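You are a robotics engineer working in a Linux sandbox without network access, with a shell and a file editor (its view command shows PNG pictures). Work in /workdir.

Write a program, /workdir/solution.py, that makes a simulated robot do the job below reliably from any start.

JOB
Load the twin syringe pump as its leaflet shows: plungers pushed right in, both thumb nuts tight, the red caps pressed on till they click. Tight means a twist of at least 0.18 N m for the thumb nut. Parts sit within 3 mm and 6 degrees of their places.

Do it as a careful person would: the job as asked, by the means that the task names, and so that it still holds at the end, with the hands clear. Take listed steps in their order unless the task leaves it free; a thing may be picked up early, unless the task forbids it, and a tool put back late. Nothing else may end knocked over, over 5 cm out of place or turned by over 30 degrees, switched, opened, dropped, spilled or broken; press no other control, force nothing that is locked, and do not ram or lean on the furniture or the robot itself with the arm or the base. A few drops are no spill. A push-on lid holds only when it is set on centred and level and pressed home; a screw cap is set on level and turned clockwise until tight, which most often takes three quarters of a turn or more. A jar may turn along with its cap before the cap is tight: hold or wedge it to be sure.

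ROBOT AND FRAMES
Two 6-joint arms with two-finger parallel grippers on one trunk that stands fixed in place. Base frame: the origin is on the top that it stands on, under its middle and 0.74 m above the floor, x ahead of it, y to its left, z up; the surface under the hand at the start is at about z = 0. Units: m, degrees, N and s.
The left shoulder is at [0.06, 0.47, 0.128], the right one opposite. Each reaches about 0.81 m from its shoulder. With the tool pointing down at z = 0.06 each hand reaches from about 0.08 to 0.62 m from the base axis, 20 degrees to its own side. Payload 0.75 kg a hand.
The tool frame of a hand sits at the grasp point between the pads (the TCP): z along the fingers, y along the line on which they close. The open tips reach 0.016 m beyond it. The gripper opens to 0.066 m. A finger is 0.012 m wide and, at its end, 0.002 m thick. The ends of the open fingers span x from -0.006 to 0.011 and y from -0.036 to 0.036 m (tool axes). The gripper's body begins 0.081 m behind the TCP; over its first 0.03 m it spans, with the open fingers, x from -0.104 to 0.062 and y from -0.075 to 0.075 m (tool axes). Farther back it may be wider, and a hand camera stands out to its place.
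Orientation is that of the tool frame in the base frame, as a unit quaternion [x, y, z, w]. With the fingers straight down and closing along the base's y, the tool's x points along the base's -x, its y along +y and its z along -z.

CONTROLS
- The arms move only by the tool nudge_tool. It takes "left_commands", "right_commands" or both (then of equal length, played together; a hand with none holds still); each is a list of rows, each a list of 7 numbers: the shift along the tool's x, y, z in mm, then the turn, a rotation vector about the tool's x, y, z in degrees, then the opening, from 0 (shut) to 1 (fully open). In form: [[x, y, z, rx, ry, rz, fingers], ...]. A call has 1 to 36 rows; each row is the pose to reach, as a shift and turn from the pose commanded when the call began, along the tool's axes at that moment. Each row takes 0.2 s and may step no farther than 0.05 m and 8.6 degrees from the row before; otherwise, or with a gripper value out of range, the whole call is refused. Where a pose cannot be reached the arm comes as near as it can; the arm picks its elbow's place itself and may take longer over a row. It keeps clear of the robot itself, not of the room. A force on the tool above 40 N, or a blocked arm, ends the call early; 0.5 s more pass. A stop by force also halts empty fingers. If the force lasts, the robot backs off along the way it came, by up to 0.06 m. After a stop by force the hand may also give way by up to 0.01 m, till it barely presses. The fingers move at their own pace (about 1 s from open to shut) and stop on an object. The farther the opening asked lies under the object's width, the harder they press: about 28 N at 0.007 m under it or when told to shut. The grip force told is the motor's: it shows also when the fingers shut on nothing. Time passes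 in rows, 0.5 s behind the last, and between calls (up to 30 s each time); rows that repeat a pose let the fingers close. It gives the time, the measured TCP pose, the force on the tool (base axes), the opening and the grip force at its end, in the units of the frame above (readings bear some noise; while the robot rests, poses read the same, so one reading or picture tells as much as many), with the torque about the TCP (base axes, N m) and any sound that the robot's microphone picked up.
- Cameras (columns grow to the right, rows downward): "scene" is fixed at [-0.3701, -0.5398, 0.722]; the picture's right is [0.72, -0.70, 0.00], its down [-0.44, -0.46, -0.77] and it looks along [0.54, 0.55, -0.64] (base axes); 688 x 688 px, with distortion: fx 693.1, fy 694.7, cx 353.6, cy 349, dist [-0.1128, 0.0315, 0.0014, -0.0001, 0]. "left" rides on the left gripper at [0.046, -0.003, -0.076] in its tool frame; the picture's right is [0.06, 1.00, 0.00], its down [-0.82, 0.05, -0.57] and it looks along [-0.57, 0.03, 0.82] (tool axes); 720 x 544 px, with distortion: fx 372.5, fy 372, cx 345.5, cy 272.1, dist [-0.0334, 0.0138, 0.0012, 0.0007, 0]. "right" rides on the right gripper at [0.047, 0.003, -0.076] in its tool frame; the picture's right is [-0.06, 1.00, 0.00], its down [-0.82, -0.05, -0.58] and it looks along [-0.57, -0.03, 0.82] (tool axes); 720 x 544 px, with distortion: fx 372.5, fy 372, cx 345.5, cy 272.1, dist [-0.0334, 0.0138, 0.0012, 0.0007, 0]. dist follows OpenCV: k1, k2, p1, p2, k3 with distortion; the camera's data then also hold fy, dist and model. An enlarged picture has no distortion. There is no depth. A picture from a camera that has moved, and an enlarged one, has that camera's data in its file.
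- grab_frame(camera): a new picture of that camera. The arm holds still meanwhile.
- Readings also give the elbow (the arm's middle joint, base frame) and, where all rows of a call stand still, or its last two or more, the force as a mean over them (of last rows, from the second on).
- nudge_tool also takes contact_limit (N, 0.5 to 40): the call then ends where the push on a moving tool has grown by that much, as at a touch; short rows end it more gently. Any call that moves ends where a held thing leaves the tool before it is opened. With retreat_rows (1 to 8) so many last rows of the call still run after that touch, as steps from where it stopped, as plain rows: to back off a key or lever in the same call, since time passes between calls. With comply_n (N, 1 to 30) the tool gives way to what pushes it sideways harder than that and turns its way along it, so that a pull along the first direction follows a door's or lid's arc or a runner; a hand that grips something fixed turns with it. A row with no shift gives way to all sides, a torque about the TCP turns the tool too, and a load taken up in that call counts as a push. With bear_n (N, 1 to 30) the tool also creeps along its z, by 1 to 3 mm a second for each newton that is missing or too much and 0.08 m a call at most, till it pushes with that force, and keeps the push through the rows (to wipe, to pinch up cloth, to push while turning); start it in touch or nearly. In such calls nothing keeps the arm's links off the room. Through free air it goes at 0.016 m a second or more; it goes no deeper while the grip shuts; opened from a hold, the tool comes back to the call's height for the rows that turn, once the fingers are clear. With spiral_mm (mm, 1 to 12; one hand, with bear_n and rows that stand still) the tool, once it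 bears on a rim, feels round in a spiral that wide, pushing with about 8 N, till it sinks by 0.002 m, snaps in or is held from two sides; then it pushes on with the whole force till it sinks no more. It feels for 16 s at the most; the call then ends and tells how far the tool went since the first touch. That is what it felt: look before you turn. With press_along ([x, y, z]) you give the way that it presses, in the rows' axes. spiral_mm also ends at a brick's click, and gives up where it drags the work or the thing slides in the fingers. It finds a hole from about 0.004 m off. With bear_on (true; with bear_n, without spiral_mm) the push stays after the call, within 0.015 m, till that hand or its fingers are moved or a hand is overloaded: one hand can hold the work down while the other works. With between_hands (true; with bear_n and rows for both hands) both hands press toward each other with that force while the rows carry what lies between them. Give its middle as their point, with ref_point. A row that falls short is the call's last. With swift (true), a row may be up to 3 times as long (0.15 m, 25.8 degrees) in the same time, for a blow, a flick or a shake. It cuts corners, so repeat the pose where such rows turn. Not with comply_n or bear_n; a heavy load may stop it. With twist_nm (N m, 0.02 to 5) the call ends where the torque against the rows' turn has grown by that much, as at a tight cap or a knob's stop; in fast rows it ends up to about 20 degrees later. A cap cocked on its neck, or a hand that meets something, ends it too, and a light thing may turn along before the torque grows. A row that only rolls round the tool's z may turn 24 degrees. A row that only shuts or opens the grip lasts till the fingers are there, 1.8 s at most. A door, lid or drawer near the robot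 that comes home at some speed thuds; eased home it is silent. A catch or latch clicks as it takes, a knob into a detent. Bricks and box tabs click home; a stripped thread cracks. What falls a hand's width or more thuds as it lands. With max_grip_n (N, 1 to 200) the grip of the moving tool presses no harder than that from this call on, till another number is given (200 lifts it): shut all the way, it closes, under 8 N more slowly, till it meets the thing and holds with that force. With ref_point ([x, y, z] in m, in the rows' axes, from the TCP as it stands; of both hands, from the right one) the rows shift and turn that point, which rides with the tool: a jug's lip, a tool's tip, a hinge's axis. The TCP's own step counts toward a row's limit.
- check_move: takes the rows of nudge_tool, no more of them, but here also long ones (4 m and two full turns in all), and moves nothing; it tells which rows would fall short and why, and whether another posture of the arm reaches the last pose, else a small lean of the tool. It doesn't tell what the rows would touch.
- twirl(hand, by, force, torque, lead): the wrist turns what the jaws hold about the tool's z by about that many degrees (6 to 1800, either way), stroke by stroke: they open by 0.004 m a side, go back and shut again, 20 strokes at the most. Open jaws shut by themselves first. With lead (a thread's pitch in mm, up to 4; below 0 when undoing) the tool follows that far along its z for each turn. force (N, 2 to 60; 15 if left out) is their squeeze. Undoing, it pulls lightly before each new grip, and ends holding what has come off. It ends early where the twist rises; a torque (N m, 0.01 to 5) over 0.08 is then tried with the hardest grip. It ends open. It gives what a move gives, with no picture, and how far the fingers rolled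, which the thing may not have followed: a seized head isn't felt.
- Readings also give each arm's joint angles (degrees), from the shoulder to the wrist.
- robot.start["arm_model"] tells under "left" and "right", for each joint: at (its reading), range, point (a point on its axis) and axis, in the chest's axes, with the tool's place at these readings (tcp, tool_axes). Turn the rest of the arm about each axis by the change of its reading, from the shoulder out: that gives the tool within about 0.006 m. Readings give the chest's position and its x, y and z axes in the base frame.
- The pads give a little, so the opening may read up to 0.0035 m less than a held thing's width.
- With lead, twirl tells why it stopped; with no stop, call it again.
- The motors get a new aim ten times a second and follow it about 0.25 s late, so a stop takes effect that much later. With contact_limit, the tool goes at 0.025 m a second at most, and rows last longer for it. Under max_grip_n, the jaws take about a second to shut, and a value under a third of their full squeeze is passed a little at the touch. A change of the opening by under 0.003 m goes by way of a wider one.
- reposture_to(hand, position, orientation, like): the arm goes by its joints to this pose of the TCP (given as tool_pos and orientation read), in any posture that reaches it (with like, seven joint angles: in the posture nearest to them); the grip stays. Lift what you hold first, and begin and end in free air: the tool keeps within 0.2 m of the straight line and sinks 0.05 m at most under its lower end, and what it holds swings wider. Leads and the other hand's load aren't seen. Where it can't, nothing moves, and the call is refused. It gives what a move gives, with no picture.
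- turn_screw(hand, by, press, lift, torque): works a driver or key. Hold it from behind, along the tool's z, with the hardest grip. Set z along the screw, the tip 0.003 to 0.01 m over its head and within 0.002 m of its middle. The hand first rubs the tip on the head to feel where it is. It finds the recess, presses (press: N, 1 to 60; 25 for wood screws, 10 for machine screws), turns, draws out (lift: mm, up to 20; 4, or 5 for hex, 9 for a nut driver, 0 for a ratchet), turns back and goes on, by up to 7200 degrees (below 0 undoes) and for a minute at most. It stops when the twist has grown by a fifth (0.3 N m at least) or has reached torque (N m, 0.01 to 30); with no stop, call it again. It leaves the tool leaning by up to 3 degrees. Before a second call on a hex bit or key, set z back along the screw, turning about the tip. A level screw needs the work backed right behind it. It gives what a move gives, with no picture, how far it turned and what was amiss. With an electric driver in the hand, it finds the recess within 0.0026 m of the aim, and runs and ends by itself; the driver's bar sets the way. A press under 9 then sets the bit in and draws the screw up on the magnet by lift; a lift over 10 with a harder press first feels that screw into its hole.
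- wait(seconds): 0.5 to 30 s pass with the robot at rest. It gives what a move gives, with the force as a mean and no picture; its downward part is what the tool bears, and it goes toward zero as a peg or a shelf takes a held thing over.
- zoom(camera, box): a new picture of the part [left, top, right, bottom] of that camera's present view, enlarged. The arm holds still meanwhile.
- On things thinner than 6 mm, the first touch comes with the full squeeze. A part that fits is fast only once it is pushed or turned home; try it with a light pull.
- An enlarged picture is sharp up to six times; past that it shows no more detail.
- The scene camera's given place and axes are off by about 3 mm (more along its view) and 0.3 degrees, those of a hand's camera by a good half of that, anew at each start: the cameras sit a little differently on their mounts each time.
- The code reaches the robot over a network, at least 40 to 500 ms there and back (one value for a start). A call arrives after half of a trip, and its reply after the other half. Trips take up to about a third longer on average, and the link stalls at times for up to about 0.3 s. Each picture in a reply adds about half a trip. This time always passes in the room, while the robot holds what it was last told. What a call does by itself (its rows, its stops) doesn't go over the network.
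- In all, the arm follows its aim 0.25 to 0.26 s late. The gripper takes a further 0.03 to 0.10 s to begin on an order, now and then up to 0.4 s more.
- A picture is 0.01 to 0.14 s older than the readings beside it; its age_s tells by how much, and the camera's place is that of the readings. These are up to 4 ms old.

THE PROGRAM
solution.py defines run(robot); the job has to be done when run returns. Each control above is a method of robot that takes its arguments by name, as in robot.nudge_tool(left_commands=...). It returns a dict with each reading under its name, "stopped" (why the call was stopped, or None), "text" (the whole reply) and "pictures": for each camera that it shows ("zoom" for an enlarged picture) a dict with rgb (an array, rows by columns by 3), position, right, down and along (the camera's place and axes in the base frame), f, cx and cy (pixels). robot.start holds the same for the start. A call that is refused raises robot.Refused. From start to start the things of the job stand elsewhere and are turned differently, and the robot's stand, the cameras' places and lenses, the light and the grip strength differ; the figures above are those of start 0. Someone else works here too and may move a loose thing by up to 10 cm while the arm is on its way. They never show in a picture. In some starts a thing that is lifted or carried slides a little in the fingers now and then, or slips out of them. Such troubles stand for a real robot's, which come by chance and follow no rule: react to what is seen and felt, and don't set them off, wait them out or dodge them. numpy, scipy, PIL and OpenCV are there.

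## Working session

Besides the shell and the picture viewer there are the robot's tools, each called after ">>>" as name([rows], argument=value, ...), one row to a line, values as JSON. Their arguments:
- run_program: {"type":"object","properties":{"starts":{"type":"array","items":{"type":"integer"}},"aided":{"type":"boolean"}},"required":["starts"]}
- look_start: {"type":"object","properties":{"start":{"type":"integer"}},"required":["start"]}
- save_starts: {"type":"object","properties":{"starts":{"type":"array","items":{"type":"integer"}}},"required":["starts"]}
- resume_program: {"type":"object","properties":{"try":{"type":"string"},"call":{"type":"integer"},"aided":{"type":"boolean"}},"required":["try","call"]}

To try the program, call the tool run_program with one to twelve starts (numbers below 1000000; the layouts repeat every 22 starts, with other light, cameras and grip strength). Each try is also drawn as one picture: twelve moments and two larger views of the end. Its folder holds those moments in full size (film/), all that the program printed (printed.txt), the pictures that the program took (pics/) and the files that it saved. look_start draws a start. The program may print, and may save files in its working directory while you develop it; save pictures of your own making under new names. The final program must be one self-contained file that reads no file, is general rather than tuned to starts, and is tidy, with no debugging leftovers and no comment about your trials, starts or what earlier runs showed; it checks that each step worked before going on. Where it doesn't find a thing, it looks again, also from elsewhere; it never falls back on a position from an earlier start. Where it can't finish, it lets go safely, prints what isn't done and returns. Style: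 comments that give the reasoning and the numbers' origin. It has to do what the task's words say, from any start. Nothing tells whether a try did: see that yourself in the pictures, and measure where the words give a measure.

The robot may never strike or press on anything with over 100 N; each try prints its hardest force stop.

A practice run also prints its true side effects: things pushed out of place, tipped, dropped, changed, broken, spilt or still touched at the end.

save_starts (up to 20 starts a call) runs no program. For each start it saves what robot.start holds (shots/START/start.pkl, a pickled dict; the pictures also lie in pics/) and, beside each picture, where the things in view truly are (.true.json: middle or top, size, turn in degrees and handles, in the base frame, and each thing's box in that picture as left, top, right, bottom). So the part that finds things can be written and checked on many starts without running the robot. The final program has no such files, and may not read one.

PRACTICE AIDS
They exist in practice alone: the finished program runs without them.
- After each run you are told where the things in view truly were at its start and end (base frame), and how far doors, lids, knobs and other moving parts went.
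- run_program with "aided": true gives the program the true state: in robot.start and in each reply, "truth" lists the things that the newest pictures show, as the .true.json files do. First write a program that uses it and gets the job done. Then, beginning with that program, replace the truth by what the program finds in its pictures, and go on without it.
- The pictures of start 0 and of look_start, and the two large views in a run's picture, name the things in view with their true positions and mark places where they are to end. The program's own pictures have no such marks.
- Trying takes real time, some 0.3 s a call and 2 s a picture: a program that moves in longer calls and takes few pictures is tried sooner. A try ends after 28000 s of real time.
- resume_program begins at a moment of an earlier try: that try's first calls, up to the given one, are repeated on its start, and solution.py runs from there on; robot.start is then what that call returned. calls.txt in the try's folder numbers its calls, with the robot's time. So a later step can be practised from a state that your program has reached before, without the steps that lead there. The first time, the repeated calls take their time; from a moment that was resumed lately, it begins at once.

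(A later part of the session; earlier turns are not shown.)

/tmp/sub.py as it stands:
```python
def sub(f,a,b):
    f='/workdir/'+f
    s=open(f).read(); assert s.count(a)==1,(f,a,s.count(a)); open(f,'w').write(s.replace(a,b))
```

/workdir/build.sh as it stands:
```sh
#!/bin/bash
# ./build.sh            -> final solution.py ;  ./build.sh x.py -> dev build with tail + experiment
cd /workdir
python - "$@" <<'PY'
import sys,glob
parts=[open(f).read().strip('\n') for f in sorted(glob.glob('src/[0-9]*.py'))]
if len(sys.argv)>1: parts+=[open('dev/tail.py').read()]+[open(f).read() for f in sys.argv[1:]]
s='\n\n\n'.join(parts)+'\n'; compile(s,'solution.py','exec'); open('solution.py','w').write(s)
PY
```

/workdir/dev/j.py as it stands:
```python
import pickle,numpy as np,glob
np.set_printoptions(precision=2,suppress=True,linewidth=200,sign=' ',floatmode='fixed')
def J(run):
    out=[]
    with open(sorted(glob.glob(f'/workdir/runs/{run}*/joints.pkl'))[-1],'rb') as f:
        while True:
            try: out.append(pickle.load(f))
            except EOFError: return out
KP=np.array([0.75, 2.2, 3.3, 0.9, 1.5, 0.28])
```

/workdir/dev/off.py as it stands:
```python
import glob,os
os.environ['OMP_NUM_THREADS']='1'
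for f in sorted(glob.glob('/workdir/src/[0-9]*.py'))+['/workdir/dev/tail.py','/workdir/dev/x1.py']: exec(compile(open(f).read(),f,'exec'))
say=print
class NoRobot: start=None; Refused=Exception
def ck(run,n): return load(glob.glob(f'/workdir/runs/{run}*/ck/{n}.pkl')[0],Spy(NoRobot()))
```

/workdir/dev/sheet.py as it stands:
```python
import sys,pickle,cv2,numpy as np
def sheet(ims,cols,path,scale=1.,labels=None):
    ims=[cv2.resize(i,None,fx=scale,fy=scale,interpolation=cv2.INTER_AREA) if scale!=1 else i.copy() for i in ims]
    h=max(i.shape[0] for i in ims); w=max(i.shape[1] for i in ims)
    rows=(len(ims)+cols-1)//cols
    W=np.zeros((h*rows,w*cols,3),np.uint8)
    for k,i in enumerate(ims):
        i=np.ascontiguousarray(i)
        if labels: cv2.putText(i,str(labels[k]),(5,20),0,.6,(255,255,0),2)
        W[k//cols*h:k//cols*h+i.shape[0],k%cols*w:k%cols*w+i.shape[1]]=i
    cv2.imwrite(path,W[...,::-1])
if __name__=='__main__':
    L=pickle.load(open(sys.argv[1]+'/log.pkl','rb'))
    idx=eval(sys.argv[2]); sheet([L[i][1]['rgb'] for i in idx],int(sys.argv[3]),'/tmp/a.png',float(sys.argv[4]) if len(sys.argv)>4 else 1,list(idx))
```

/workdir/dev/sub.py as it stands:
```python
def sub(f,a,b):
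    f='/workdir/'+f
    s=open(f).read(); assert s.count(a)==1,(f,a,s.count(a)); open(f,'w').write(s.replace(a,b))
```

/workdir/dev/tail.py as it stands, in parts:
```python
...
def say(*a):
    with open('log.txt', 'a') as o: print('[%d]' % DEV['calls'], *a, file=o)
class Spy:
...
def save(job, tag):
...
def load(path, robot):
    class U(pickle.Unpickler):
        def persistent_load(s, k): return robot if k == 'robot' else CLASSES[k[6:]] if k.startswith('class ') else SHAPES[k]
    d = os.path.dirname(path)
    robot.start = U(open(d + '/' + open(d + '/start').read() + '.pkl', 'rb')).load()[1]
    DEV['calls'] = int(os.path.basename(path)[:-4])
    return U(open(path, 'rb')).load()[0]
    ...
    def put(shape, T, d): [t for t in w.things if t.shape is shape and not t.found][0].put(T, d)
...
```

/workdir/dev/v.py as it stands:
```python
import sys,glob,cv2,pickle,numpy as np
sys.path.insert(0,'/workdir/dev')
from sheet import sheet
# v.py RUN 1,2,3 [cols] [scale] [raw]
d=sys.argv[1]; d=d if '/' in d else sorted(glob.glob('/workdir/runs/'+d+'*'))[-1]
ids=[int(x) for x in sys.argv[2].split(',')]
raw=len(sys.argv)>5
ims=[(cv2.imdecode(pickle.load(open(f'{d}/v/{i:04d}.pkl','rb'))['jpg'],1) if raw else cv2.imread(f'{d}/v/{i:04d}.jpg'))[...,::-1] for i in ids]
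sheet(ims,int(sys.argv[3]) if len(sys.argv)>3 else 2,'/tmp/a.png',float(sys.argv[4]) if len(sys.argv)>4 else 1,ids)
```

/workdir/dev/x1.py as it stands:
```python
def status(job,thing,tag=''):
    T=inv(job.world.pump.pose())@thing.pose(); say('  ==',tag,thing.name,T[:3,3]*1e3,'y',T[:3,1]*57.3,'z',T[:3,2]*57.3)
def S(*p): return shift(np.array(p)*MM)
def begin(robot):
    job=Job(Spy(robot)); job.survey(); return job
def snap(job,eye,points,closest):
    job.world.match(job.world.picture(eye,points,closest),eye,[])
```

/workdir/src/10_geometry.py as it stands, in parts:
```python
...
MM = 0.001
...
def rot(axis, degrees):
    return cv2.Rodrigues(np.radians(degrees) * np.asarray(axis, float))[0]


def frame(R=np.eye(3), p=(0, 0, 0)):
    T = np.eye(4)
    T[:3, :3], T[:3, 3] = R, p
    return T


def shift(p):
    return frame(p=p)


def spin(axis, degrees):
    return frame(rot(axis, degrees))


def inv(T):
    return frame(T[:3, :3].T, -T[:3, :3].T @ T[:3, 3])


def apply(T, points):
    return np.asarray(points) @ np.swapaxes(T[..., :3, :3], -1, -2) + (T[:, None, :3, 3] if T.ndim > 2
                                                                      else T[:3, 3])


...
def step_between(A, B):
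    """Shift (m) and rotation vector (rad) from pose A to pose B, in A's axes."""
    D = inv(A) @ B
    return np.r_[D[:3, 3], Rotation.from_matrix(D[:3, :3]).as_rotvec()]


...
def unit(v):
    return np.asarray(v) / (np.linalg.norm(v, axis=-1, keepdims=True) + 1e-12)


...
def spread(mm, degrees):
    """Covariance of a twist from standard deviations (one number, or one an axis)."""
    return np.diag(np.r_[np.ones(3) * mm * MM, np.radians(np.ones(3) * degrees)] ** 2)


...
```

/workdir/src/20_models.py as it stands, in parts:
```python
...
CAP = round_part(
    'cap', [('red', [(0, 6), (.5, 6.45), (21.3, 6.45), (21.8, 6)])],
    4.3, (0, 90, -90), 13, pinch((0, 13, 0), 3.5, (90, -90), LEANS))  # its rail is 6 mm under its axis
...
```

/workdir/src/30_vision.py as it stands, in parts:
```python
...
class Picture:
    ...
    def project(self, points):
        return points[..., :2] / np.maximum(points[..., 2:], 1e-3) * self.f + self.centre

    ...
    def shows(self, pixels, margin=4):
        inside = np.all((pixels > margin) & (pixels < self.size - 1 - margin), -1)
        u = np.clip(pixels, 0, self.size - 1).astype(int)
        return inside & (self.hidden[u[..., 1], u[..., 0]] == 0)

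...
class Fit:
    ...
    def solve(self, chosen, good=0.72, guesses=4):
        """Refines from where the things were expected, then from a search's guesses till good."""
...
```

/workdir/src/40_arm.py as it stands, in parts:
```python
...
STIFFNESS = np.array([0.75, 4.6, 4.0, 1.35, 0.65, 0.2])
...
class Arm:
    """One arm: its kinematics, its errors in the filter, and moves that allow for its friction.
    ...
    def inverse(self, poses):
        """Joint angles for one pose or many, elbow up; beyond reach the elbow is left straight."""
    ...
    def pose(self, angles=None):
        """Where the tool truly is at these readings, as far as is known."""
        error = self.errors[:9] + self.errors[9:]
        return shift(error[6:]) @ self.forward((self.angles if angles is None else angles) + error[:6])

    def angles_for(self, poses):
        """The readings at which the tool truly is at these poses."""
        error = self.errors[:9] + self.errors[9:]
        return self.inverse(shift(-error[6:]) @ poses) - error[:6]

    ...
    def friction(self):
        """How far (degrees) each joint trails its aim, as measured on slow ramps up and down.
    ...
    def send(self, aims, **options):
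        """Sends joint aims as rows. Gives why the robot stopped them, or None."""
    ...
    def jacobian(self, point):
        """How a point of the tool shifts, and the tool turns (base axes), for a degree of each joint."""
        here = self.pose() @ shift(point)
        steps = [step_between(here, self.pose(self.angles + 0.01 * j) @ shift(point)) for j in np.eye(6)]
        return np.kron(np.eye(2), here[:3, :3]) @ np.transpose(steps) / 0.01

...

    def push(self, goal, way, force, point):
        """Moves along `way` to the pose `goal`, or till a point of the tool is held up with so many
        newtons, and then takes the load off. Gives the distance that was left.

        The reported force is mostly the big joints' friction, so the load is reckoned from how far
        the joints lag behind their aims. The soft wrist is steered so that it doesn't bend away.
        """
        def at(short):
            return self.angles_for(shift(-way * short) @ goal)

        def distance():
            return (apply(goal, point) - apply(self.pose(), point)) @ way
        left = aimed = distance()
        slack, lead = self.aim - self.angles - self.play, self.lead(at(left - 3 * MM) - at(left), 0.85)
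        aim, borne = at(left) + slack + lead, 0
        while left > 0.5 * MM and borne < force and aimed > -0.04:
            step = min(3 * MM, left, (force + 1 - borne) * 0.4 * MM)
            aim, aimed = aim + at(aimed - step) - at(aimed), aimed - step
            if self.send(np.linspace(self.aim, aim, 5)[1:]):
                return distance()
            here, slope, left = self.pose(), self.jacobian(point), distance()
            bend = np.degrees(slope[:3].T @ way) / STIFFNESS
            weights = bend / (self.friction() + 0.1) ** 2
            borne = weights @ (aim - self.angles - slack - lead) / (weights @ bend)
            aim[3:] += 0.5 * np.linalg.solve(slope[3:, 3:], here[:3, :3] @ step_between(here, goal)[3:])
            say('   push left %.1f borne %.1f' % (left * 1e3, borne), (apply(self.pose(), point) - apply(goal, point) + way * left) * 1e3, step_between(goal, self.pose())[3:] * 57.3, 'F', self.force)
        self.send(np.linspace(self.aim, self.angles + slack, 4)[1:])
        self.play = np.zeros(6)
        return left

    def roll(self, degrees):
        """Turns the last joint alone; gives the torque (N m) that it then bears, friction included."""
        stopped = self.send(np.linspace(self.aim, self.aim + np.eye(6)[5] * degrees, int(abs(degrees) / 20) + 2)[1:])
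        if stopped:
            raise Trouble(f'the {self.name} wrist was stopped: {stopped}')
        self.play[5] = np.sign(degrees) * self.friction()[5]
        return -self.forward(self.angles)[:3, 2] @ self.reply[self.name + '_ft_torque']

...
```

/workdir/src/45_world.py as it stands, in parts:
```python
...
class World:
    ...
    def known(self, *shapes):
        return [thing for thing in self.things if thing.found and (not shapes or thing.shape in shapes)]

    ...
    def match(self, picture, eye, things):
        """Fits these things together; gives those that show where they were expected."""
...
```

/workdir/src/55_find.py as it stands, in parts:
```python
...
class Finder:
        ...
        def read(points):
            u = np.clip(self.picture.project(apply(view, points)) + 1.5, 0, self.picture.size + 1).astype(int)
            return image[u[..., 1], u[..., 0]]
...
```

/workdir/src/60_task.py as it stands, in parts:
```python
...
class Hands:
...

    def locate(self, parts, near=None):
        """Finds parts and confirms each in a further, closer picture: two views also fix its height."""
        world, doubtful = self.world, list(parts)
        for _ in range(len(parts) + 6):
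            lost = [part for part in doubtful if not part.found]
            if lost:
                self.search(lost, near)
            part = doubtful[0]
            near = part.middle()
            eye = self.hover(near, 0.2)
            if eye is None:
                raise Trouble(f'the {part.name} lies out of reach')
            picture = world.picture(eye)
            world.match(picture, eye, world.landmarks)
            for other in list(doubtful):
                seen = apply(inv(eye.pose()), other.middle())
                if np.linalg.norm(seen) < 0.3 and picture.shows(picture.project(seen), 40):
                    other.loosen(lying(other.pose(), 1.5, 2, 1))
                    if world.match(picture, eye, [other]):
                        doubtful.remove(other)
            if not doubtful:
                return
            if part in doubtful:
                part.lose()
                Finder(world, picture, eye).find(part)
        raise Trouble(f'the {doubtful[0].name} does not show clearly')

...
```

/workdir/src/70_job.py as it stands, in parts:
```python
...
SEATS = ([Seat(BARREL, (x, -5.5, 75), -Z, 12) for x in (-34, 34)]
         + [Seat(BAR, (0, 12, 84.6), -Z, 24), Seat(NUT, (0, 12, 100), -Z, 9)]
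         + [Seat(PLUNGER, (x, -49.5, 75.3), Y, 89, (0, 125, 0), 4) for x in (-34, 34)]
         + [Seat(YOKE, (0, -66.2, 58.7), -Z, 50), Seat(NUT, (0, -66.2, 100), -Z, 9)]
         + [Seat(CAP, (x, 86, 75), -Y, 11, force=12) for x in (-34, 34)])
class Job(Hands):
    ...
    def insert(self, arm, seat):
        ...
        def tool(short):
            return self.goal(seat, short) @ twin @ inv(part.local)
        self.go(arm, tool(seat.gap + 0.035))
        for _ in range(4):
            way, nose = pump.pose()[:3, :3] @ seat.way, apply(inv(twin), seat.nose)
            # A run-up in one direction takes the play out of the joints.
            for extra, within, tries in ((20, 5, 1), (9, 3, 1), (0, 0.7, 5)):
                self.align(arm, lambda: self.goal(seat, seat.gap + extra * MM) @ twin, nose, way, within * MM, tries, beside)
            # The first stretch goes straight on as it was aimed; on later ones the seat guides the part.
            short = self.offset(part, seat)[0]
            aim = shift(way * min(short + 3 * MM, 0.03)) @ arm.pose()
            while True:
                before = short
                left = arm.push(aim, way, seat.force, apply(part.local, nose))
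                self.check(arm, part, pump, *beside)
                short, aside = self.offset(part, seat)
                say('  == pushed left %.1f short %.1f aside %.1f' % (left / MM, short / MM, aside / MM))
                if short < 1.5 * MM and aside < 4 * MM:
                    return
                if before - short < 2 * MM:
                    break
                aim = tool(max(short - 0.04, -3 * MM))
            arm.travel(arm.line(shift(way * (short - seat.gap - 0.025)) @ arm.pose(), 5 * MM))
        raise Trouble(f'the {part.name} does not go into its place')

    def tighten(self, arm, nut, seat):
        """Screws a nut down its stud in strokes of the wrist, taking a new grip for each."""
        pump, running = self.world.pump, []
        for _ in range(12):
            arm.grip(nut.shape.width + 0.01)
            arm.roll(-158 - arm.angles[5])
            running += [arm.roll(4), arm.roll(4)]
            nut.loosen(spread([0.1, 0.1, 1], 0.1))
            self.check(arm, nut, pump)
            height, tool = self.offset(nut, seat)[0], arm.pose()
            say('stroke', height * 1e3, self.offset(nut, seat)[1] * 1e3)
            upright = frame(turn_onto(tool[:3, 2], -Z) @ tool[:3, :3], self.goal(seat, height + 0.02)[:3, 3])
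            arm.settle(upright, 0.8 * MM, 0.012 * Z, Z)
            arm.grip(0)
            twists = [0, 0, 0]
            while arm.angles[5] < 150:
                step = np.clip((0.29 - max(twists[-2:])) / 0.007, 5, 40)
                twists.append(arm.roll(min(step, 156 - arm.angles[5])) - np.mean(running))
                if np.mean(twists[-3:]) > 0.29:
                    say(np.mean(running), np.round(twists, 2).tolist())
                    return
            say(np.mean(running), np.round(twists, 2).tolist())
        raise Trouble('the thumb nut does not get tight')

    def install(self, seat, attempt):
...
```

```bash
cd /workdir && awk -F'[][]' '$2>=634 && $2<=668' runs/030*/log.txt | cut -c1-330; python dev/v.py 030 618,648,668,671 2 0.9
```

```text
[634]    push left 21.9 borne -4.1 [ 0.3 -0.3  0. ] [-0.6 -0.   0.1] F [ 0.6 -0.5 -0.9]
[635]    push left 22.0 borne 1.3 [ 0.2 -0.3  0. ] [-0.5 -0.3  0.4] F [ 0.  -4.2 -1. ]
[636]    push left 19.9 borne 0.0 [-0.2  0.3 -0. ] [-0.8 -0.2  0.3] F [ 1.2 10.7  3.3]
[637]    push left 19.3 borne 2.1 [-0.6  0.3 -0. ] [-0.8 -0.2  0.3] F [ 0.8 10.4  3.4]
[638]    push left 16.3 borne 0.4 [-1.1  0.3 -0. ] [-0.7 -0.   0.1] F [-0.5  4.  -0.7]
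[639]    push left 13.9 borne -0.3 [-1.4  0.2 -0. ] [-0.7 -0.  -0. ] F [ 1.2 15.3  2.3]
[640]    push left 10.7 borne -1.4 [-1.3  0.4 -0. ] [-0.7 -0.1 -0.1] F [ 1.3 -2.3 -6.2]
[641]    push left 10.5 borne 0.9 [-1.3  0.5 -0. ] [-0.7 -0.1 -0.1] F [ 3.3 25.9  5.2]
[642]    push left 9.8 borne 2.0 [-1.4  0.4 -0. ] [-0.7 -0.1 -0. ] F [ 2.8 14.3  2.3]
[643]    push left 8.4 borne 5.4 [-1.3  0.2 -0. ] [-0.7 -0.4  0.1] F [ 3.9 25.5  4.4]
[644]    push left 7.3 borne 6.9 [-1.3  0.4 -0. ] [-0.7 -0.4  0.1] F [ 2.1 22.2  3.3]
[645]    push left 7.5 borne 6.4 [-1.8 -0.7 -0. ] [-0.5 -0.3  0.1] F [ 3.  18.2  1.8]
[646]    push left 7.4 borne 7.8 [-1.8 -0.7 -0. ] [-0.5 -0.3  0.1] F [ 3.1 23.7  4. ]
[648] look right pump 0.75/146 board 0.54/173 yoke 0.85/127 cam [ 0.8 -0.1  0.6 -0.1 -0.1  0.1] 2.0s
[648]   == pushed left 7.4 short 4.4 aside 0.8
[649]    push left 5.9 borne -0.9 [-0.5 -0.  -0. ] [-0.5 -0.3  0.2] F [-1.2 -8.7 -2.5]
[650]    push left 5.0 borne 2.5 [-0.5 -0.  -0. ] [-0.5 -0.3  0.2] F [1.1 7.7 3.2]
[651]    push left 3.9 borne 2.2 [-0.7 -0.  -0. ] [-0.4 -0.1  0.2] F [ 0.  -6.2 -1.2]
[652]    push left 3.7 borne 3.1 [-0.6  0.1 -0. ] [-0.6 -0.1  0.3] F [ 2.5 16.   8.3]
[653]    push left 3.7 borne 2.5 [-0.6  0.1 -0. ] [-0.8 -0.1  0.2] F [0.4 4.7 3.8]
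[654]    push left 3.8 borne 2.2 [-0.6  0.1 -0. ] [-1.  -0.1  0.2] F [ 2.9 19.7 10.5]
[655]    push left 3.7 borne 5.5 [-0.7  0.  -0. ] [-0.7 -0.1  0.3] F [-0.6 -5.   3.7]
[656]    push left 3.7 borne 6.9 [-0.6  0.  -0. ] [-0.7 -0.2  0.2] F [ 0.7 12.5  6.7]
[657]    push left 3.7 borne 5.1 [-0.7 -0.  -0. ] [-0.8 -0.1  0.1] F [ 3.5 24.5  9.8]
[658]    push left 3.7 borne 4.8 [-0.7  0.  -0. ] [-0.9 -0.1  0.1] F [ 2.6 15.   7.6]
[659]    push left 3.7 borne 6.1 [-0.7 -0.1 -0. ] [-0.9 -0.2  0.1] F [ 2.4 17.4  7.9]
[660]    push left 3.7 borne 6.5 [-0.8 -0.1 -0. ] [-0.9 -0.2  0.1] F [ 2.8 14.5  6.2]
[661]    push left 3.7 borne 6.7 [-0.9 -0.1 -0. ] [-0.9 -0.2  0.1] F [ 3.1 10.1  0.7]
[662]    push left 3.6 borne 6.7 [-0.8 -0.2 -0. ] [-0.8 -0.2  0. ] F [ 5.8 31.2  8.3]
[663]    push left 3.4 borne 4.2 [-1.1 -1.  -0. ] [-0.6 -0.1 -0. ] F [ 4.3 23.6  6. ]
[664]    push left 3.4 borne 4.9 [-1.1 -1.1 -0. ] [-0.6 -0.1 -0. ] F [ 3.7 22.3  6.9]
[665]    push left 3.4 borne 5.5 [-1.1 -1.1 -0. ] [-0.6 -0.1 -0. ] F [ 3.6 19.2  4.8]
[666]    push left 3.4 borne 5.6 [-1.2 -1.2 -0. ] [-0.6 -0.1 -0. ] F [ 4.5 29.2  7.6]
[667] STOPPED nudge_tool stopped in row 3 (right hand): the force on the tool passed its limit at 40 N (the readings are from after the stop); the commanded pose is now the measured one
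[668] look right pump 0.62/150 board 0.46/167 yoke 0.84/129 | pump 0.72/148 yoke 0.84/128 cam [ 1.1  0.1 -0.3 -0.   0.4  0.1] 2.3s
[668]   == pushed left 3.5 short 1.2 aside 0.8
```

View /tmp/a.png

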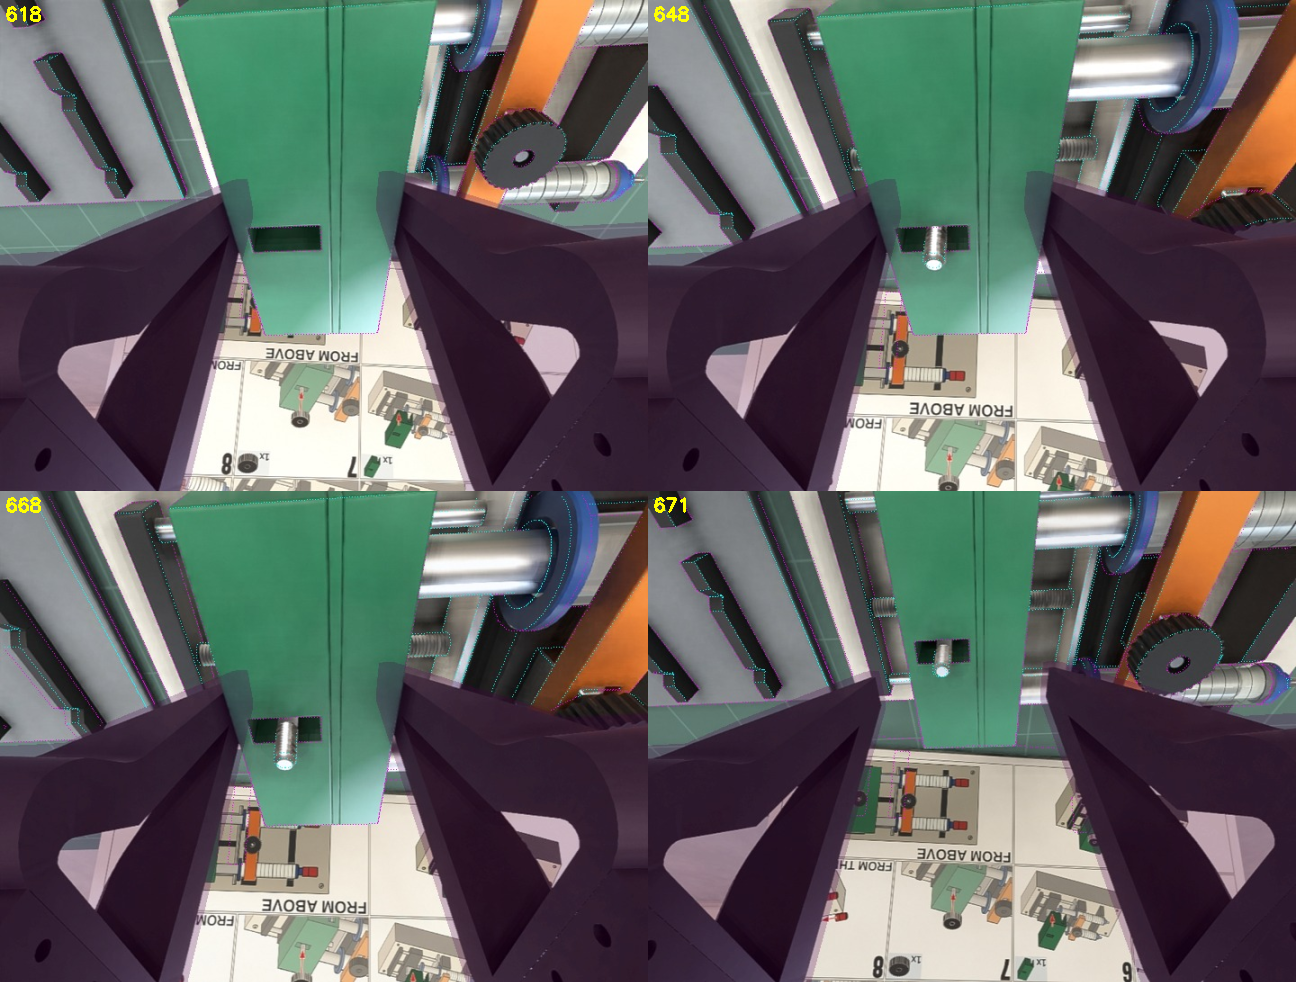

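```bash
cd /workdir && python - <<'E'
exec(open('/workdir/dev/sub.py').read())
p='src/40_arm.py'; s=open(p).read()
a=s.index('    def push(self'); b=s.index('    def roll(self')
s=s[:a]+'''    def push(self, goal, way, force, point):
        """Moves along `way` to the pose `goal`, or till a point of the tool is held up with so many
        newtons, and then takes the load off. Gives the distance that was left.

        The reported force is mostly the big joints' friction, so the load is reckoned from how far
        the joints lag behind their aims. The soft wrist is led by what that load bends it.
        """
        def at(short):
            return self.angles_for(shift(-way * short) @ goal)

        def distance():
            return (apply(goal, point) - apply(self.pose(), point)) @ way
        left = aimed = distance()
        slack, lead = self.aim - self.angles - self.play, self.lead(at(left - 3 * MM) - at(left), 0.85)
        borne = 0
        while left > 0.5 * MM and borne < force and aimed > -0.03:
            give = np.degrees(self.jacobian(point).T) / STIFFNESS[:, None]
            bend = give[:, :3] @ way
            aimed -= min(3 * MM, left, (force + 1.5 - borne) * 0.4 * MM)
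            aim = at(aimed) + slack + lead + 0.8 * max(borne, 0) * bend * [0, 0, 0, 1, 1, 1]
            if self.send(np.linspace(self.aim, aim, 5)[1:]):
                return distance()
            # Besides friction, a seat's side forces (2 N, 0.1 N m) blur what each joint tells.
            blur = np.diag(0.5 * self.friction() + 0.1) ** 2 + give * np.repeat([2, 0.1], 3) ** 2 @ give.T
            weights = np.linalg.solve(blur, bend)
            left, borne = distance(), weights @ (aim - self.angles - slack - lead) / (weights @ bend)
            say('   push left %.1f borne %.1f' % (left * 1e3, borne), (apply(self.pose(), point) - apply(goal, point) + way * left) * 1e3, step_between(goal, self.pose())[3:] * 57.3, 'F', self.force)
        self.play = lead
        if borne > 2:
            self.send(np.linspace(self.aim, self.angles + slack, 4)[1:])
            self.play = np.zeros(6)
        return left

'''+s[b:]
open(p,'w').write(s)
sub('src/70_job.py','min(short + 3 * MM, 0.03)','min(short + 3 * MM, 0.06)')
sub('src/70_job.py','aim = tool(max(short - 0.04, -3 * MM))','aim = tool(-3 * MM)')
E
python dev/v.py 030 859,863,867,871 2 0.7 raw
```

```text
(no output)
```

View /tmp/a.png

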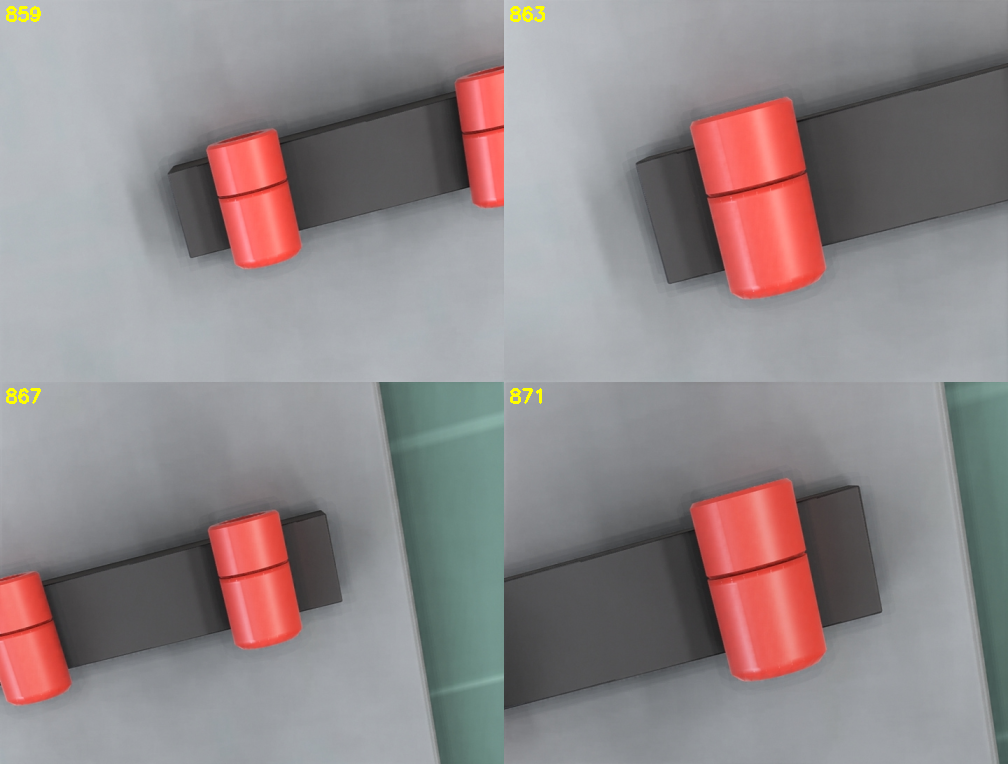

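```bash
cd /workdir && python - <<'E'
exec(open('/workdir/dev/sub.py').read())
sub('src/60_task.py','''                    if world.match(picture, eye, [other]):
                        doubtful''','''                    if world.match(picture, eye, [other]) and (other.shape is not CAP or self.orient(eye, other)):
                        doubtful''')
sub('src/60_task.py','''    def locate(self''','''    def orient(self, eye, cap):
        """A cap's outline is the same either way round, but its groove lies 0.9 mm off its middle,
        toward the open end. True if the groove shows."""
        picture = self.world.picture(eye, apply(cap.pose(), CAP.corners), closest=4)
        if not self.world.match(picture, eye, [cap]):
            return False
        pose = inv(eye.pose()) @ cap.pose()
        facing = 6.45 * MM * unit(inv(pose)[:3, 3] * [1, 0, 1])
        offsets = np.arange(-2.5, 2.5, 0.1) * MM
        rings = [rot(Y, a) @ facing + CAP.middle + np.outer(offsets, Y) for a in range(-40, 41, 10)]
        u = np.clip(picture.project(apply(pose, rings)) + 0.5, 0, picture.size - 1).astype(int)
        red = picture.rgb[u[..., 1], u[..., 0], 0].mean(0)
        say('groove', offsets[red.argmin()] * 1e3, red.min() / np.median(red))
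        if offsets[red.argmin()] > 0:
            cap.put(cap.pose() @ shift(2 * CAP.middle) @ spin(Z, 180), spread(2, 3))
        return red.min() < 0.9 * np.median(red)

    def locate(self''')
sub('src/70_job.py','''                step = np.clip((0.29 - max(twists[-2:])) / 0.007, 5, 40)
''','''                step = np.clip((0.29 - max(twists[-2:])) / 0.008, 4, 40 if height > -3.7 * MM else 18)
''')
E
cat > dev/x3.py <<'E'
def run(robot):
    job=load('/workdir/runs/030_start0/ck/871.pkl',Spy(robot)); w=job.world
    save(job,'start'); job.locate(w.known(CAP))
    for c in w.known(CAP): status(job,c)
    _push=Arm.push
    def push(s,*a):
        save(job,'push'); return _push(s,*a)
    Arm.push=push
    try:
        job.install(SEATS[8],0); save(job,'done')
    except Trouble as t: say(t)
E
./build.sh dev/x1.py dev/x3.py
```

```text
(no output)
```

>>> resume_program(try="030_start0", call=871)

```text
start 0: the program ran to its end; ended at 1362 s after 57 calls; force stops 1, the hardest at 40 N; side effects: none; picture: runs/031_start0/film.png
truly, at the start (base frame, m): syringe pump middle [0.18, 0.12, 0.056], turned -90.0 degrees; syringe barrel middle [0.08, -0.114, 0.029], turned -95.0 degrees; plunger middle [0.185, -0.116, 0.029], turned -94.0 degrees; syringe barrel middle [0.13, -0.113, 0.029], turned -93.0 degrees; plunger middle [0.235, -0.116, 0.029], turned -78.0 degrees; clamp bar middle [-0.011, -0.247, 0.005], turned -135.0 degrees; pusher yoke middle [0.332, -0.216, 0.017], turned 94.0 degrees; tip cap middle [0.08, -0.225, 0.029], turned 0.0 degrees; thumb nut middle [0.161, -0.234, 0.017], turned -99.0 degrees; tip cap middle [0.125, -0.225, 0.029], turned 0.0 degrees; thumb nut middle [0.256, -0.271, 0.017], turned 79.0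 degrees; green collection tube middle [0.399, -0.552, 0.043], turned -90.0 degrees; red collection tube middle [0.355, -0.552, 0.043], turned -90.0 degrees; vacuum gauge middle [0.449, -0.552, 0.03], turned -90.0 degrees; blue collection tube middle [0.311, -0.552, 0.043], turned -90.0 degrees; extraction cartridge middle [0.399, -0.6, 0.043], turned -90.0 degrees
truly, at the end (base frame, m): syringe pump middle [0.179, 0.115, 0.056], turned -91.0 degrees; syringe barrel middle [0.146, 0.159, 0.082], turned -91.0 degrees; plunger middle [0.145, 0.128, 0.081], turned -90.0 degrees; syringe barrel middle [0.214, 0.159, 0.082], turned -102.0 degrees; plunger middle [0.213, 0.128, 0.081], turned 180.0 degrees; clamp bar middle [0.179, 0.127, 0.096], turned -91.0 degrees; pusher yoke middle [0.178, 0.057, 0.083], turned -90.0 degrees; tip cap middle [0.081, -0.225, 0.029], turned 0.0 degrees; thumb nut middle [0.179, 0.127, 0.107], turned -168.0 degrees; tip cap middle [0.146, 0.213, 0.081], turned -1.0 degrees; thumb nut middle [0.178, 0.049, 0.108], turned 43.0 degrees; blue collection tube middle [0.311, -0.552, 0.043], turned -90.0 degrees; red collection tube middle [0.355, -0.552, 0.043], turned -90.0 degrees; extraction cartridge middle [0.313, -0.599, 0.043], turned -90.0 degrees; extraction cartridge middle [0.355, -0.598, 0.043], turned -90.0 degrees; yellow collection tube middle [0.267, -0.552, 0.043], turned -90.0 degrees
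```

```bash
cd /workdir && cat runs/031*/log.txt | cut -c1-130 | head -90; tail -3 runs/031*/printed.txt
```

```text
[871] CHECKPOINT start
[874] look right pump 0.93/115 board 0.89/403 cam [ 0.5  0.7 -0.   0.1 -0.1  0. ] 0.1s
[874] look right cap 0.93/31 cam [ 0. -0.  0. -0. -0. -0.] 0.1s
[875] look right cap 0.87/99 cam [-0.1 -0.1  0.   0.  -0.  -0. ] 0.0s
[875] groove 2.0000000000000036 0.5242290748898678
[875] look right cap 0.92/32 cam [ 0. -0.  0.  0. -0. -0.] 0.1s
[876] look right cap 0.87/102 cam [-0.  -0.   0.1 -0.  -0.  -0. ] 0.1s
[876] groove 2.0000000000000036 0.5474353154788925
[876]   ==  cap [ -50.8 -351.7   24. ] y [-0.5 57.3  0.3] z [ 3.6 -0.2 57.2]
[876]   ==  cap [ -95.6 -352.2   23.7] y [-0.4 57.3  0.3] z [ 0.2 -0.3 57.3]
[876] plan cap take [3.1 0.5] give [ 0. inf] direct 5.98555088394466 0 20
[882] look left board 0.88/123 cap 0.88/55 cam [ 0.1 -1.  -1.  -0.2  0.4  0.1] 0.1s
[886] look left board 0.86/141 cap 0.87/61 cam [ 0.   0.2 -0.2 -0.   0.1  0.1] 0.1s
[890] look left board 0.83/135 cap 0.81/61 cam [-0.1 -0.3 -0.1 -0.   0.1  0. ] 0.1s
[893] look left board 0.83/154 cap 0.88/30 cam [-1.5  0.4 -0.5  0.1 -0.1  0.1] 0.1s
[893] held [ 0.2  0.7  0.1 -0.5  0.6 -0. ] 0.0115 28.1
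[896] look left pump 0.82/133 board 0.00/0 barre 0.83/46 cap 0.88/21 | pump 0.82/134 barre 0.84/46 cap 0.88/21 cam [-0.9  0.4 -0.1
[896] align [ 1.6  0.5 -0.3] [-0.1  0.2  0.4]
[897] look left pump 0.82/133 board 0.00/0 barre 0.83/45 cap 0.89/21 | pump 0.82/133 barre 0.83/45 cap 0.89/21 cam [-0.  -0.1  0. 
[897] align [ 1.4 -1.7 -0.3] [-0.4  0.1  0.5]
[899] look left pump 0.87/102 board 0.00/0 barre 0.82/33 cap 0.82/22 | pump 0.87/102 barre 0.82/33 cap 0.82/22 cam [-0.3 -0.5 -0.7
[899] align [0.9 0.1 0.5] [-0.2  0.1  0.1]
[907] look left pump 0.87/104 board 0.00/0 barre 0.82/35 cap 0.83/22 | pump 0.87/104 barre 0.82/35 cap 0.83/22 cam [-0.1  0.1  0.4
[907] align [1.  0.1 0.3] [-0.   0.1 -0.3]
[915] look left pump 0.87/104 board 0.00/0 barre 0.79/37 cap 0.82/22 | pump 0.87/104 barre 0.80/37 cap 0.82/22 cam [ 0.1 -0.   0. 
[915] align [ 0.6  0.1 -0.2] [-0.2 -0.2 -0.4]
[915] CHECKPOINT push
[916]    push left 13.4 borne 5.7 [ 2.2 -0.  -0.9] [-0.2  0.2 -0.3] F [-1.2  6.  -1.8]
[917]    push left 9.6 borne 3.9 [ 4.1 -0.  -0. ] [-0.9 -0.2 -0.4] F [-0.2  6.  -0.4]
[918]    push left 7.7 borne 3.6 [ 2.1 -0.  -1.3] [-0.6  0.1 -0.5] F [-1.7 10.3  0.2]
[919]    push left 6.8 borne 5.9 [ 1.7  0.  -2.9] [-0.4  0.3 -0.4] F [-2.6 18.2  3.3]
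[920] SOUND heard: snap
[920]    push left 1.8 borne 4.0 [ 1.1  0.  -1.4] [-0.5  0.1 -0.3] F [-3.2 11.7  2.3]
[921]    push left 1.7 borne 6.8 [ 1.1  0.  -1.5] [-0.5  0.3 -0.3] F [-2.7 17.4  7.6]
[922]    push left 1.6 borne 11.0 [ 1.2  0.  -1.8] [-0.5  0.5 -0.4] F [-5.6 27.4 10.7]
[923]    push left 1.0 borne 13.3 [ 1.3  0.  -2.1] [-0.4  0.4  0.1] F [-7.3 30.3 16.2]
[925] look left pump 0.91/100 board 0.00/0 barre 0.86/32 cap 0.63/23 | pump 0.91/100 barre 0.86/32 cap 0.63/23 cam [ 0.1 -0.2 -0.8
[925]   == pushed left 1.0 short -1.9 aside 2.3
[926] SOUND heard: pop
[928] look left pump 0.83/142 board 0.85/11 cap 0.88/43 cam [-0.4 -0.4 -0.1 -0.2  0.1 -0. ] 0.3s
[928]   == released cap [-0.7  1.4] [[57.3  0.  -0.6]
 [-0.  57.3  0.4]
 [ 0.6 -0.4 57.3]]
[928] CHECKPOINT done
```

```bash
cd /workdir && cat > /tmp/a.py <<'E'
exec(open('dev/j.py').read())
for r in J('031'):
    if r['call']>=894: print(r['call'],len(r['aims']),'daim',r['aims'][-1]-r['aim0'],'dq',r['q']-r['q0'],'lag',r['aims'][-1]-r['q'])
print(r['q'])
E
python /tmp/a.py; awk '/^--- 92[4-7]/,/right_tool_pos/' runs/031*/replies.txt | grep -v "elbow\|joint\|ft_t\|right_" | cut -c1-200;  python dev/v.py 031 915,925,928 3 0.8
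```

```text
894 26 daim [ 38.46 -89.55 115.56 -34.08  -8.24  65.24] dq [ 38.74 -91.82 114.73 -34.94  -8.57  66.17] lag [-0.64 -0.02 -0.42  0.23  0.48 -1.94]
895 2 daim [-6.36  4.10 -2.20  1.16 -3.67 -5.02] dq [-6.33  3.99 -1.32  1.59 -3.94 -5.51] lag [-0.67  0.09 -1.30 -0.20  0.76 -1.46]
898 2 daim [-4.55  4.31 -2.41  0.45 -3.63 -2.83] dq [-3.79  4.25 -2.16 -0.76 -3.43 -1.29] lag [-0.92  0.08 -1.41  0.38  0.86 -2.21]
900 5 daim [ 0.15 -0.17 -0.04  0.06 -0.19  0.30] dq [ 0.23  0.21 -0.31  0.02  0.12  0.18] lag [-0.51 -0.49 -0.90 -0.27  0.76 -1.18]
901 5 daim [ 0.07 -0.03  0.06  0.18  0.41 -0.03] dq [-0.04 -0.15  0.00 -0.10  0.04 -0.00] lag [-0.40 -0.37 -0.85  0.00  1.14 -1.21]
902 5 daim [ 0.12  0.02  0.42  0.49  0.16 -0.15] dq [ 0.05 -0.01 -0.00  0.34  0.67  0.00] lag [-0.33 -0.34 -0.42  0.15  0.62 -1.36]
903 5 daim [ 0.15  0.01  0.07  0.27 -0.38 -0.20] dq [ 0.35  0.06  0.16 -0.39 -0.50  0.76] lag [-0.54 -0.39 -0.52  0.81  0.74 -2.33]
904 5 daim [-0.01 -0.04 -0.08 -0.39  0.29 -0.04] dq [ 0.02  0.02 -0.01  0.19  0.24 -0.63] lag [-0.57 -0.45 -0.58  0.23  0.79 -1.74]
905 5 daim [-0.02 -0.09 -0.21 -0.26  0.07  0.29] dq [-0.06 -0.07  0.04 -0.16  0.19  0.26] lag [-0.52 -0.47 -0.83  0.13  0.67 -1.70]
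906 5 daim [-0.00 -0.04 -0.05 -0.10 -0.24  0.09] dq [ 0.03  0.02 -0.12  0.11  0.12 -0.03] lag [-0.55 -0.54 -0.77 -0.08  0.31 -1.59]
908 5 daim [ 0.20 -0.06 -0.04  0.29 -0.22 -0.69] dq [ 0.32 -0.19  0.15 -0.69 -0.26  0.19] lag [-0.38 -0.52 -0.84  0.53  0.47 -2.06]
909 5 daim [ 0.00  0.01  0.19  0.34  0.33  0.62] dq [ 0.05  0.00 -0.06  0.41  0.07 -0.05] lag [-0.42 -0.51 -0.58  0.46  0.74 -1.39]
910 5 daim [-0.01  0.01  0.12  0.13  0.25  0.02] dq [-0.05  0.02 -0.02  0.61  0.04 -0.19] lag [-0.38 -0.52 -0.45 -0.01  0.95 -1.17]
911 5 daim [-0.01 -0.03 -0.06 -0.27  0.23  0.00] dq [ 0.03 -0.02  0.05 -0.12  0.08 -0.07] lag [-0.42 -0.53 -0.56 -0.16  1.09 -1.10]
912 5 daim [-0.01 -0.05 -0.09 -0.26  0.12  0.10] dq [ 0.16 -0.02  0.11 -0.23  0.15  0.22] lag [-0.59 -0.56 -0.75 -0.19  1.06 -1.23]
913 5 daim [-0.02 -0.09 -0.08 -0.39  0.02  0.21] dq [-0.18 -0.00 -0.05 -1.14  0.22  0.81] lag [-0.44 -0.64 -0.79  0.56  0.86 -1.83]
914 5 daim [ 0.21  0.05  0.30  0.60 -0.44 -0.20] dq [ 0.34 -0.03 -0.00  0.31  0.02  0.25] lag [-0.56 -0.57 -0.48  0.85  0.40 -2.28]
916 4 daim [-0.69  0.82 -0.76  0.01 -0.60 -0.45] dq [ 0.23  0.44 -0.16  0.10 -0.21 -0.06] lag [-1.04 -0.25 -0.91 -0.04  0.15 -1.77]
917 4 daim [-0.67  0.64 -0.37 -0.27 -1.02 -0.44] dq [-0.83  0.52 -0.25 -0.13 -1.40 -0.60] lag [-0.88 -0.12 -1.04 -0.18  0.53 -1.61]
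918 4 daim [-0.64  0.64 -0.38  0.12 -0.42 -0.43] dq [-0.83  0.55 -0.18  0.22 -0.35 -0.86] lag [-0.69 -0.03 -1.23 -0.29  0.47 -1.18]
919 4 daim [-0.62  0.64 -0.38  0.04 -0.53 -0.42] dq [-0.34  0.53 -0.09  0.03 -0.31 -0.03] lag [-0.97  0.08 -1.52 -0.28  0.25 -1.57]
920 4 daim [-0.60  0.64 -0.39 -0.08 -0.71 -0.41] dq [-1.13  0.67 -0.63  0.21 -0.77 -0.98] lag [-0.44  0.05 -1.28 -0.57  0.32 -0.99]
921 4 daim [-0.35  0.38 -0.23  0.11 -0.16 -0.24] dq [-0.08  0.07 -0.12  0.40  0.06 -0.43] lag [-0.70  0.36 -1.40 -0.87  0.09 -0.81]
922 4 daim [-0.33  0.37 -0.23 -0.11 -0.53 -0.23] dq [-0.14  0.12 -0.11  0.45 -0.02 -0.59] lag [-0.89  0.60 -1.52 -1.42 -0.42 -0.45]
923 4 daim [-0.19  0.21 -0.14 -0.17 -0.54 -0.13] dq [ 0.05  0.23 -0.01 -0.50 -0.11  1.03] lag [-1.13  0.59 -1.64 -1.10 -0.86 -1.61]
924 3 daim [ 1.40 -1.39  1.32  1.01  1.52  0.66] dq [-0.15 -0.06  0.08 -0.24 -0.19  0.02] lag [ 0.42 -0.74 -0.41  0.16  0.86 -0.97]
926 2 daim [ 0.00  0.00  0.00  0.00  0.00  0.00] dq [ 0.96 -0.45  0.45 -1.30  0.02  1.86] lag [-0.20 -0.43 -0.66  0.85  0.93 -2.09]
927 7 daim [  0.00  -6.33  -6.63  11.32   9.88 -13.70] dq [  0.21  -6.31  -6.00  12.40  10.12 -14.67] lag [-0.41 -0.45 -1.29 -0.23  0.69 -1.12]
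[-58.07 -35.50 147.48 -27.04  38.01  55.20]
--- 924 nudge_tool {}
time_s: 1357.8
left_orientation: [0.713, 0.626, -0.201, 0.244]
left_force: [0.5, -10.2, -3.6]
left_opening: 0.0116
left_finger_force: 27.8
--- 925 zoom {'camera': 'left', 'box': [0, 0, 720, 544]}
0.98 times; it has an f, cx and cy of its own
--- 926 nudge_tool {}
time_s: 1359.8
left_orientation: [0.712, 0.626, -0.201, 0.248]
left_force: [0.8, -5.7, 0.4]
left_mean force: [0.87, -6.41, 0.65]
left_opening: 0.0223
left_finger_force: 0.0
--- 927 nudge_tool {}
time_s: 1361.8
left_orientation: [0.707, 0.634, -0.193, 0.247]
left_force: [0.9, -0.2, -5.8]
left_opening: 0.0223
left_finger_force: 0.0
```

View /tmp/a.png

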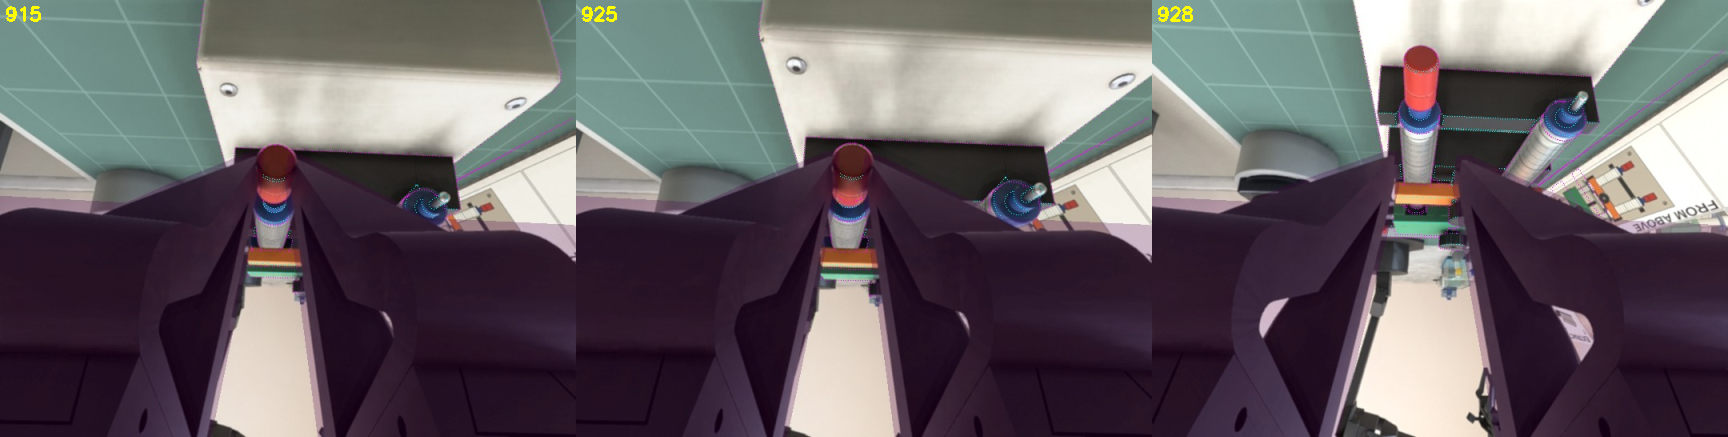

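```bash
cd /workdir && awk '/^--- 92[06]/,/^--- 92[17]/' runs/031*/replies.txt | grep -v "right_\|chest" | cut -c1-200; cat > /tmp/a.py <<'E'
exec(open('dev/off.py').read())
import re,ast
job=ck('031',915); w=job.world
for run,name in (('031','left'),('030','right')):
  arm=getattr(w,name); D=[]
  for blk in open(glob.glob(f'runs/{run}*/replies.txt')[0]).read().split('--- ')[1:]:
    d={k:v for k,v in re.findall(r'^([\w ]+): (\[.*\])$',blk,re.M)}
    if name+'_tool_pos' not in d: continue
    g=lambda k:np.array(ast.literal_eval(d[name+k]))
    q=arm.inverse(frame(Rotation.from_quat(g('_orientation')).as_matrix(),g('_tool_pos'))); j=g('_joint angles')[[0,1,3,4,5,6]]
    D.append(np.r_[q,j])
  D=np.array(D); np.set_printoptions(precision=2)
  print(D[-3:]); 
  for part in (D[:20],D[-20:]):
    print(name,(part[:,:6]-part[:,6:]).mean(0),(part[:,:6]-part[:,6:]).std(0))
E
python /tmp/a.py
```

```text
--- 920 nudge_tool {}
time_s: 1352.4
left_tool_pos: [0.1442, 0.2184, 0.0908]
left_orientation: [0.711, 0.628, -0.202, 0.244]
left_force: [-3.2, 11.7, 2.3]
left_ft_torque: [0.07, 0.0, -0.02]
left_opening: 0.0115
left_finger_force: 27.9
left_joint angles: [58.6, -29.0, 0.0, 153.2, 38.8, 28.2, -68.8]
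left_elbow: [0.0132, 0.5504, 0.42]
left joints allow a turn about the tool's z of: [100.0, -240.0]
heard: snap
stops so far: 1, the hardest at 40 N
--- 921 nudge_tool {}
--- 926 nudge_tool {}
time_s: 1359.8
left_tool_pos: [0.1458, 0.2182, 0.0909]
left_orientation: [0.712, 0.626, -0.201, 0.248]
left_force: [0.8, -5.7, 0.4]
left_mean force: [0.87, -6.41, 0.65]
left_ft_torque: [0.04, -0.01, 0.01]
left_opening: 0.0223
left_finger_force: 0.0
left_joint angles: [58.3, -29.0, 0.0, 153.3, 39.4, 27.9, -69.9]
left_elbow: [0.0139, 0.5475, 0.421]
left joints allow a turn about the tool's z of: [100.0, -240.0]
heard: pop
stops so far: 1, the hardest at 40 N
--- 927 nudge_tool {}
[[-58.9  -28.89 153.23 -38.75  27.96  68.75  59.   -28.7  153.2   38.8   27.8  -68.8 ]
 [-58.27 -29.19 153.48 -39.45  27.89  69.87  58.3  -29.   153.3   39.4   27.9  -69.9 ]
 [-58.07 -35.5  147.48 -27.04  38.01  55.2   58.2  -35.4  147.4   26.8   37.9  -55.1 ]]
left [-118.88   -0.13    0.15  -26.47   -0.03   52.72] [64.38  0.08  0.11 32.1   0.1  54.98]
left [-113.64   -0.15    0.09  -77.21    0.08  139.07] [2.83 0.05 0.06 5.47 0.05 7.03]
[[ 85.98  -9.13 118.09   0.82  78.83   3.81  86.    -9.1  118.1    0.8   78.8    3.8 ]
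 [ 86.    -9.21 118.08   0.83  78.76   3.84  86.    -9.1  118.     0.8   78.8    3.8 ]
 [ 85.43  -3.11 123.31   1.45  66.71   3.22  85.4   -3.   123.3    1.5   66.6    3.1 ]]
right [ 0.01 -0.14  0.11 -0.   -0.02  0.06] [0.04 0.04 0.06 0.08 0.08 0.1 ]
right [-0.   -0.07  0.01  0.02  0.07  0.05] [0.03 0.06 0.12 0.05 0.09 0.06]
```

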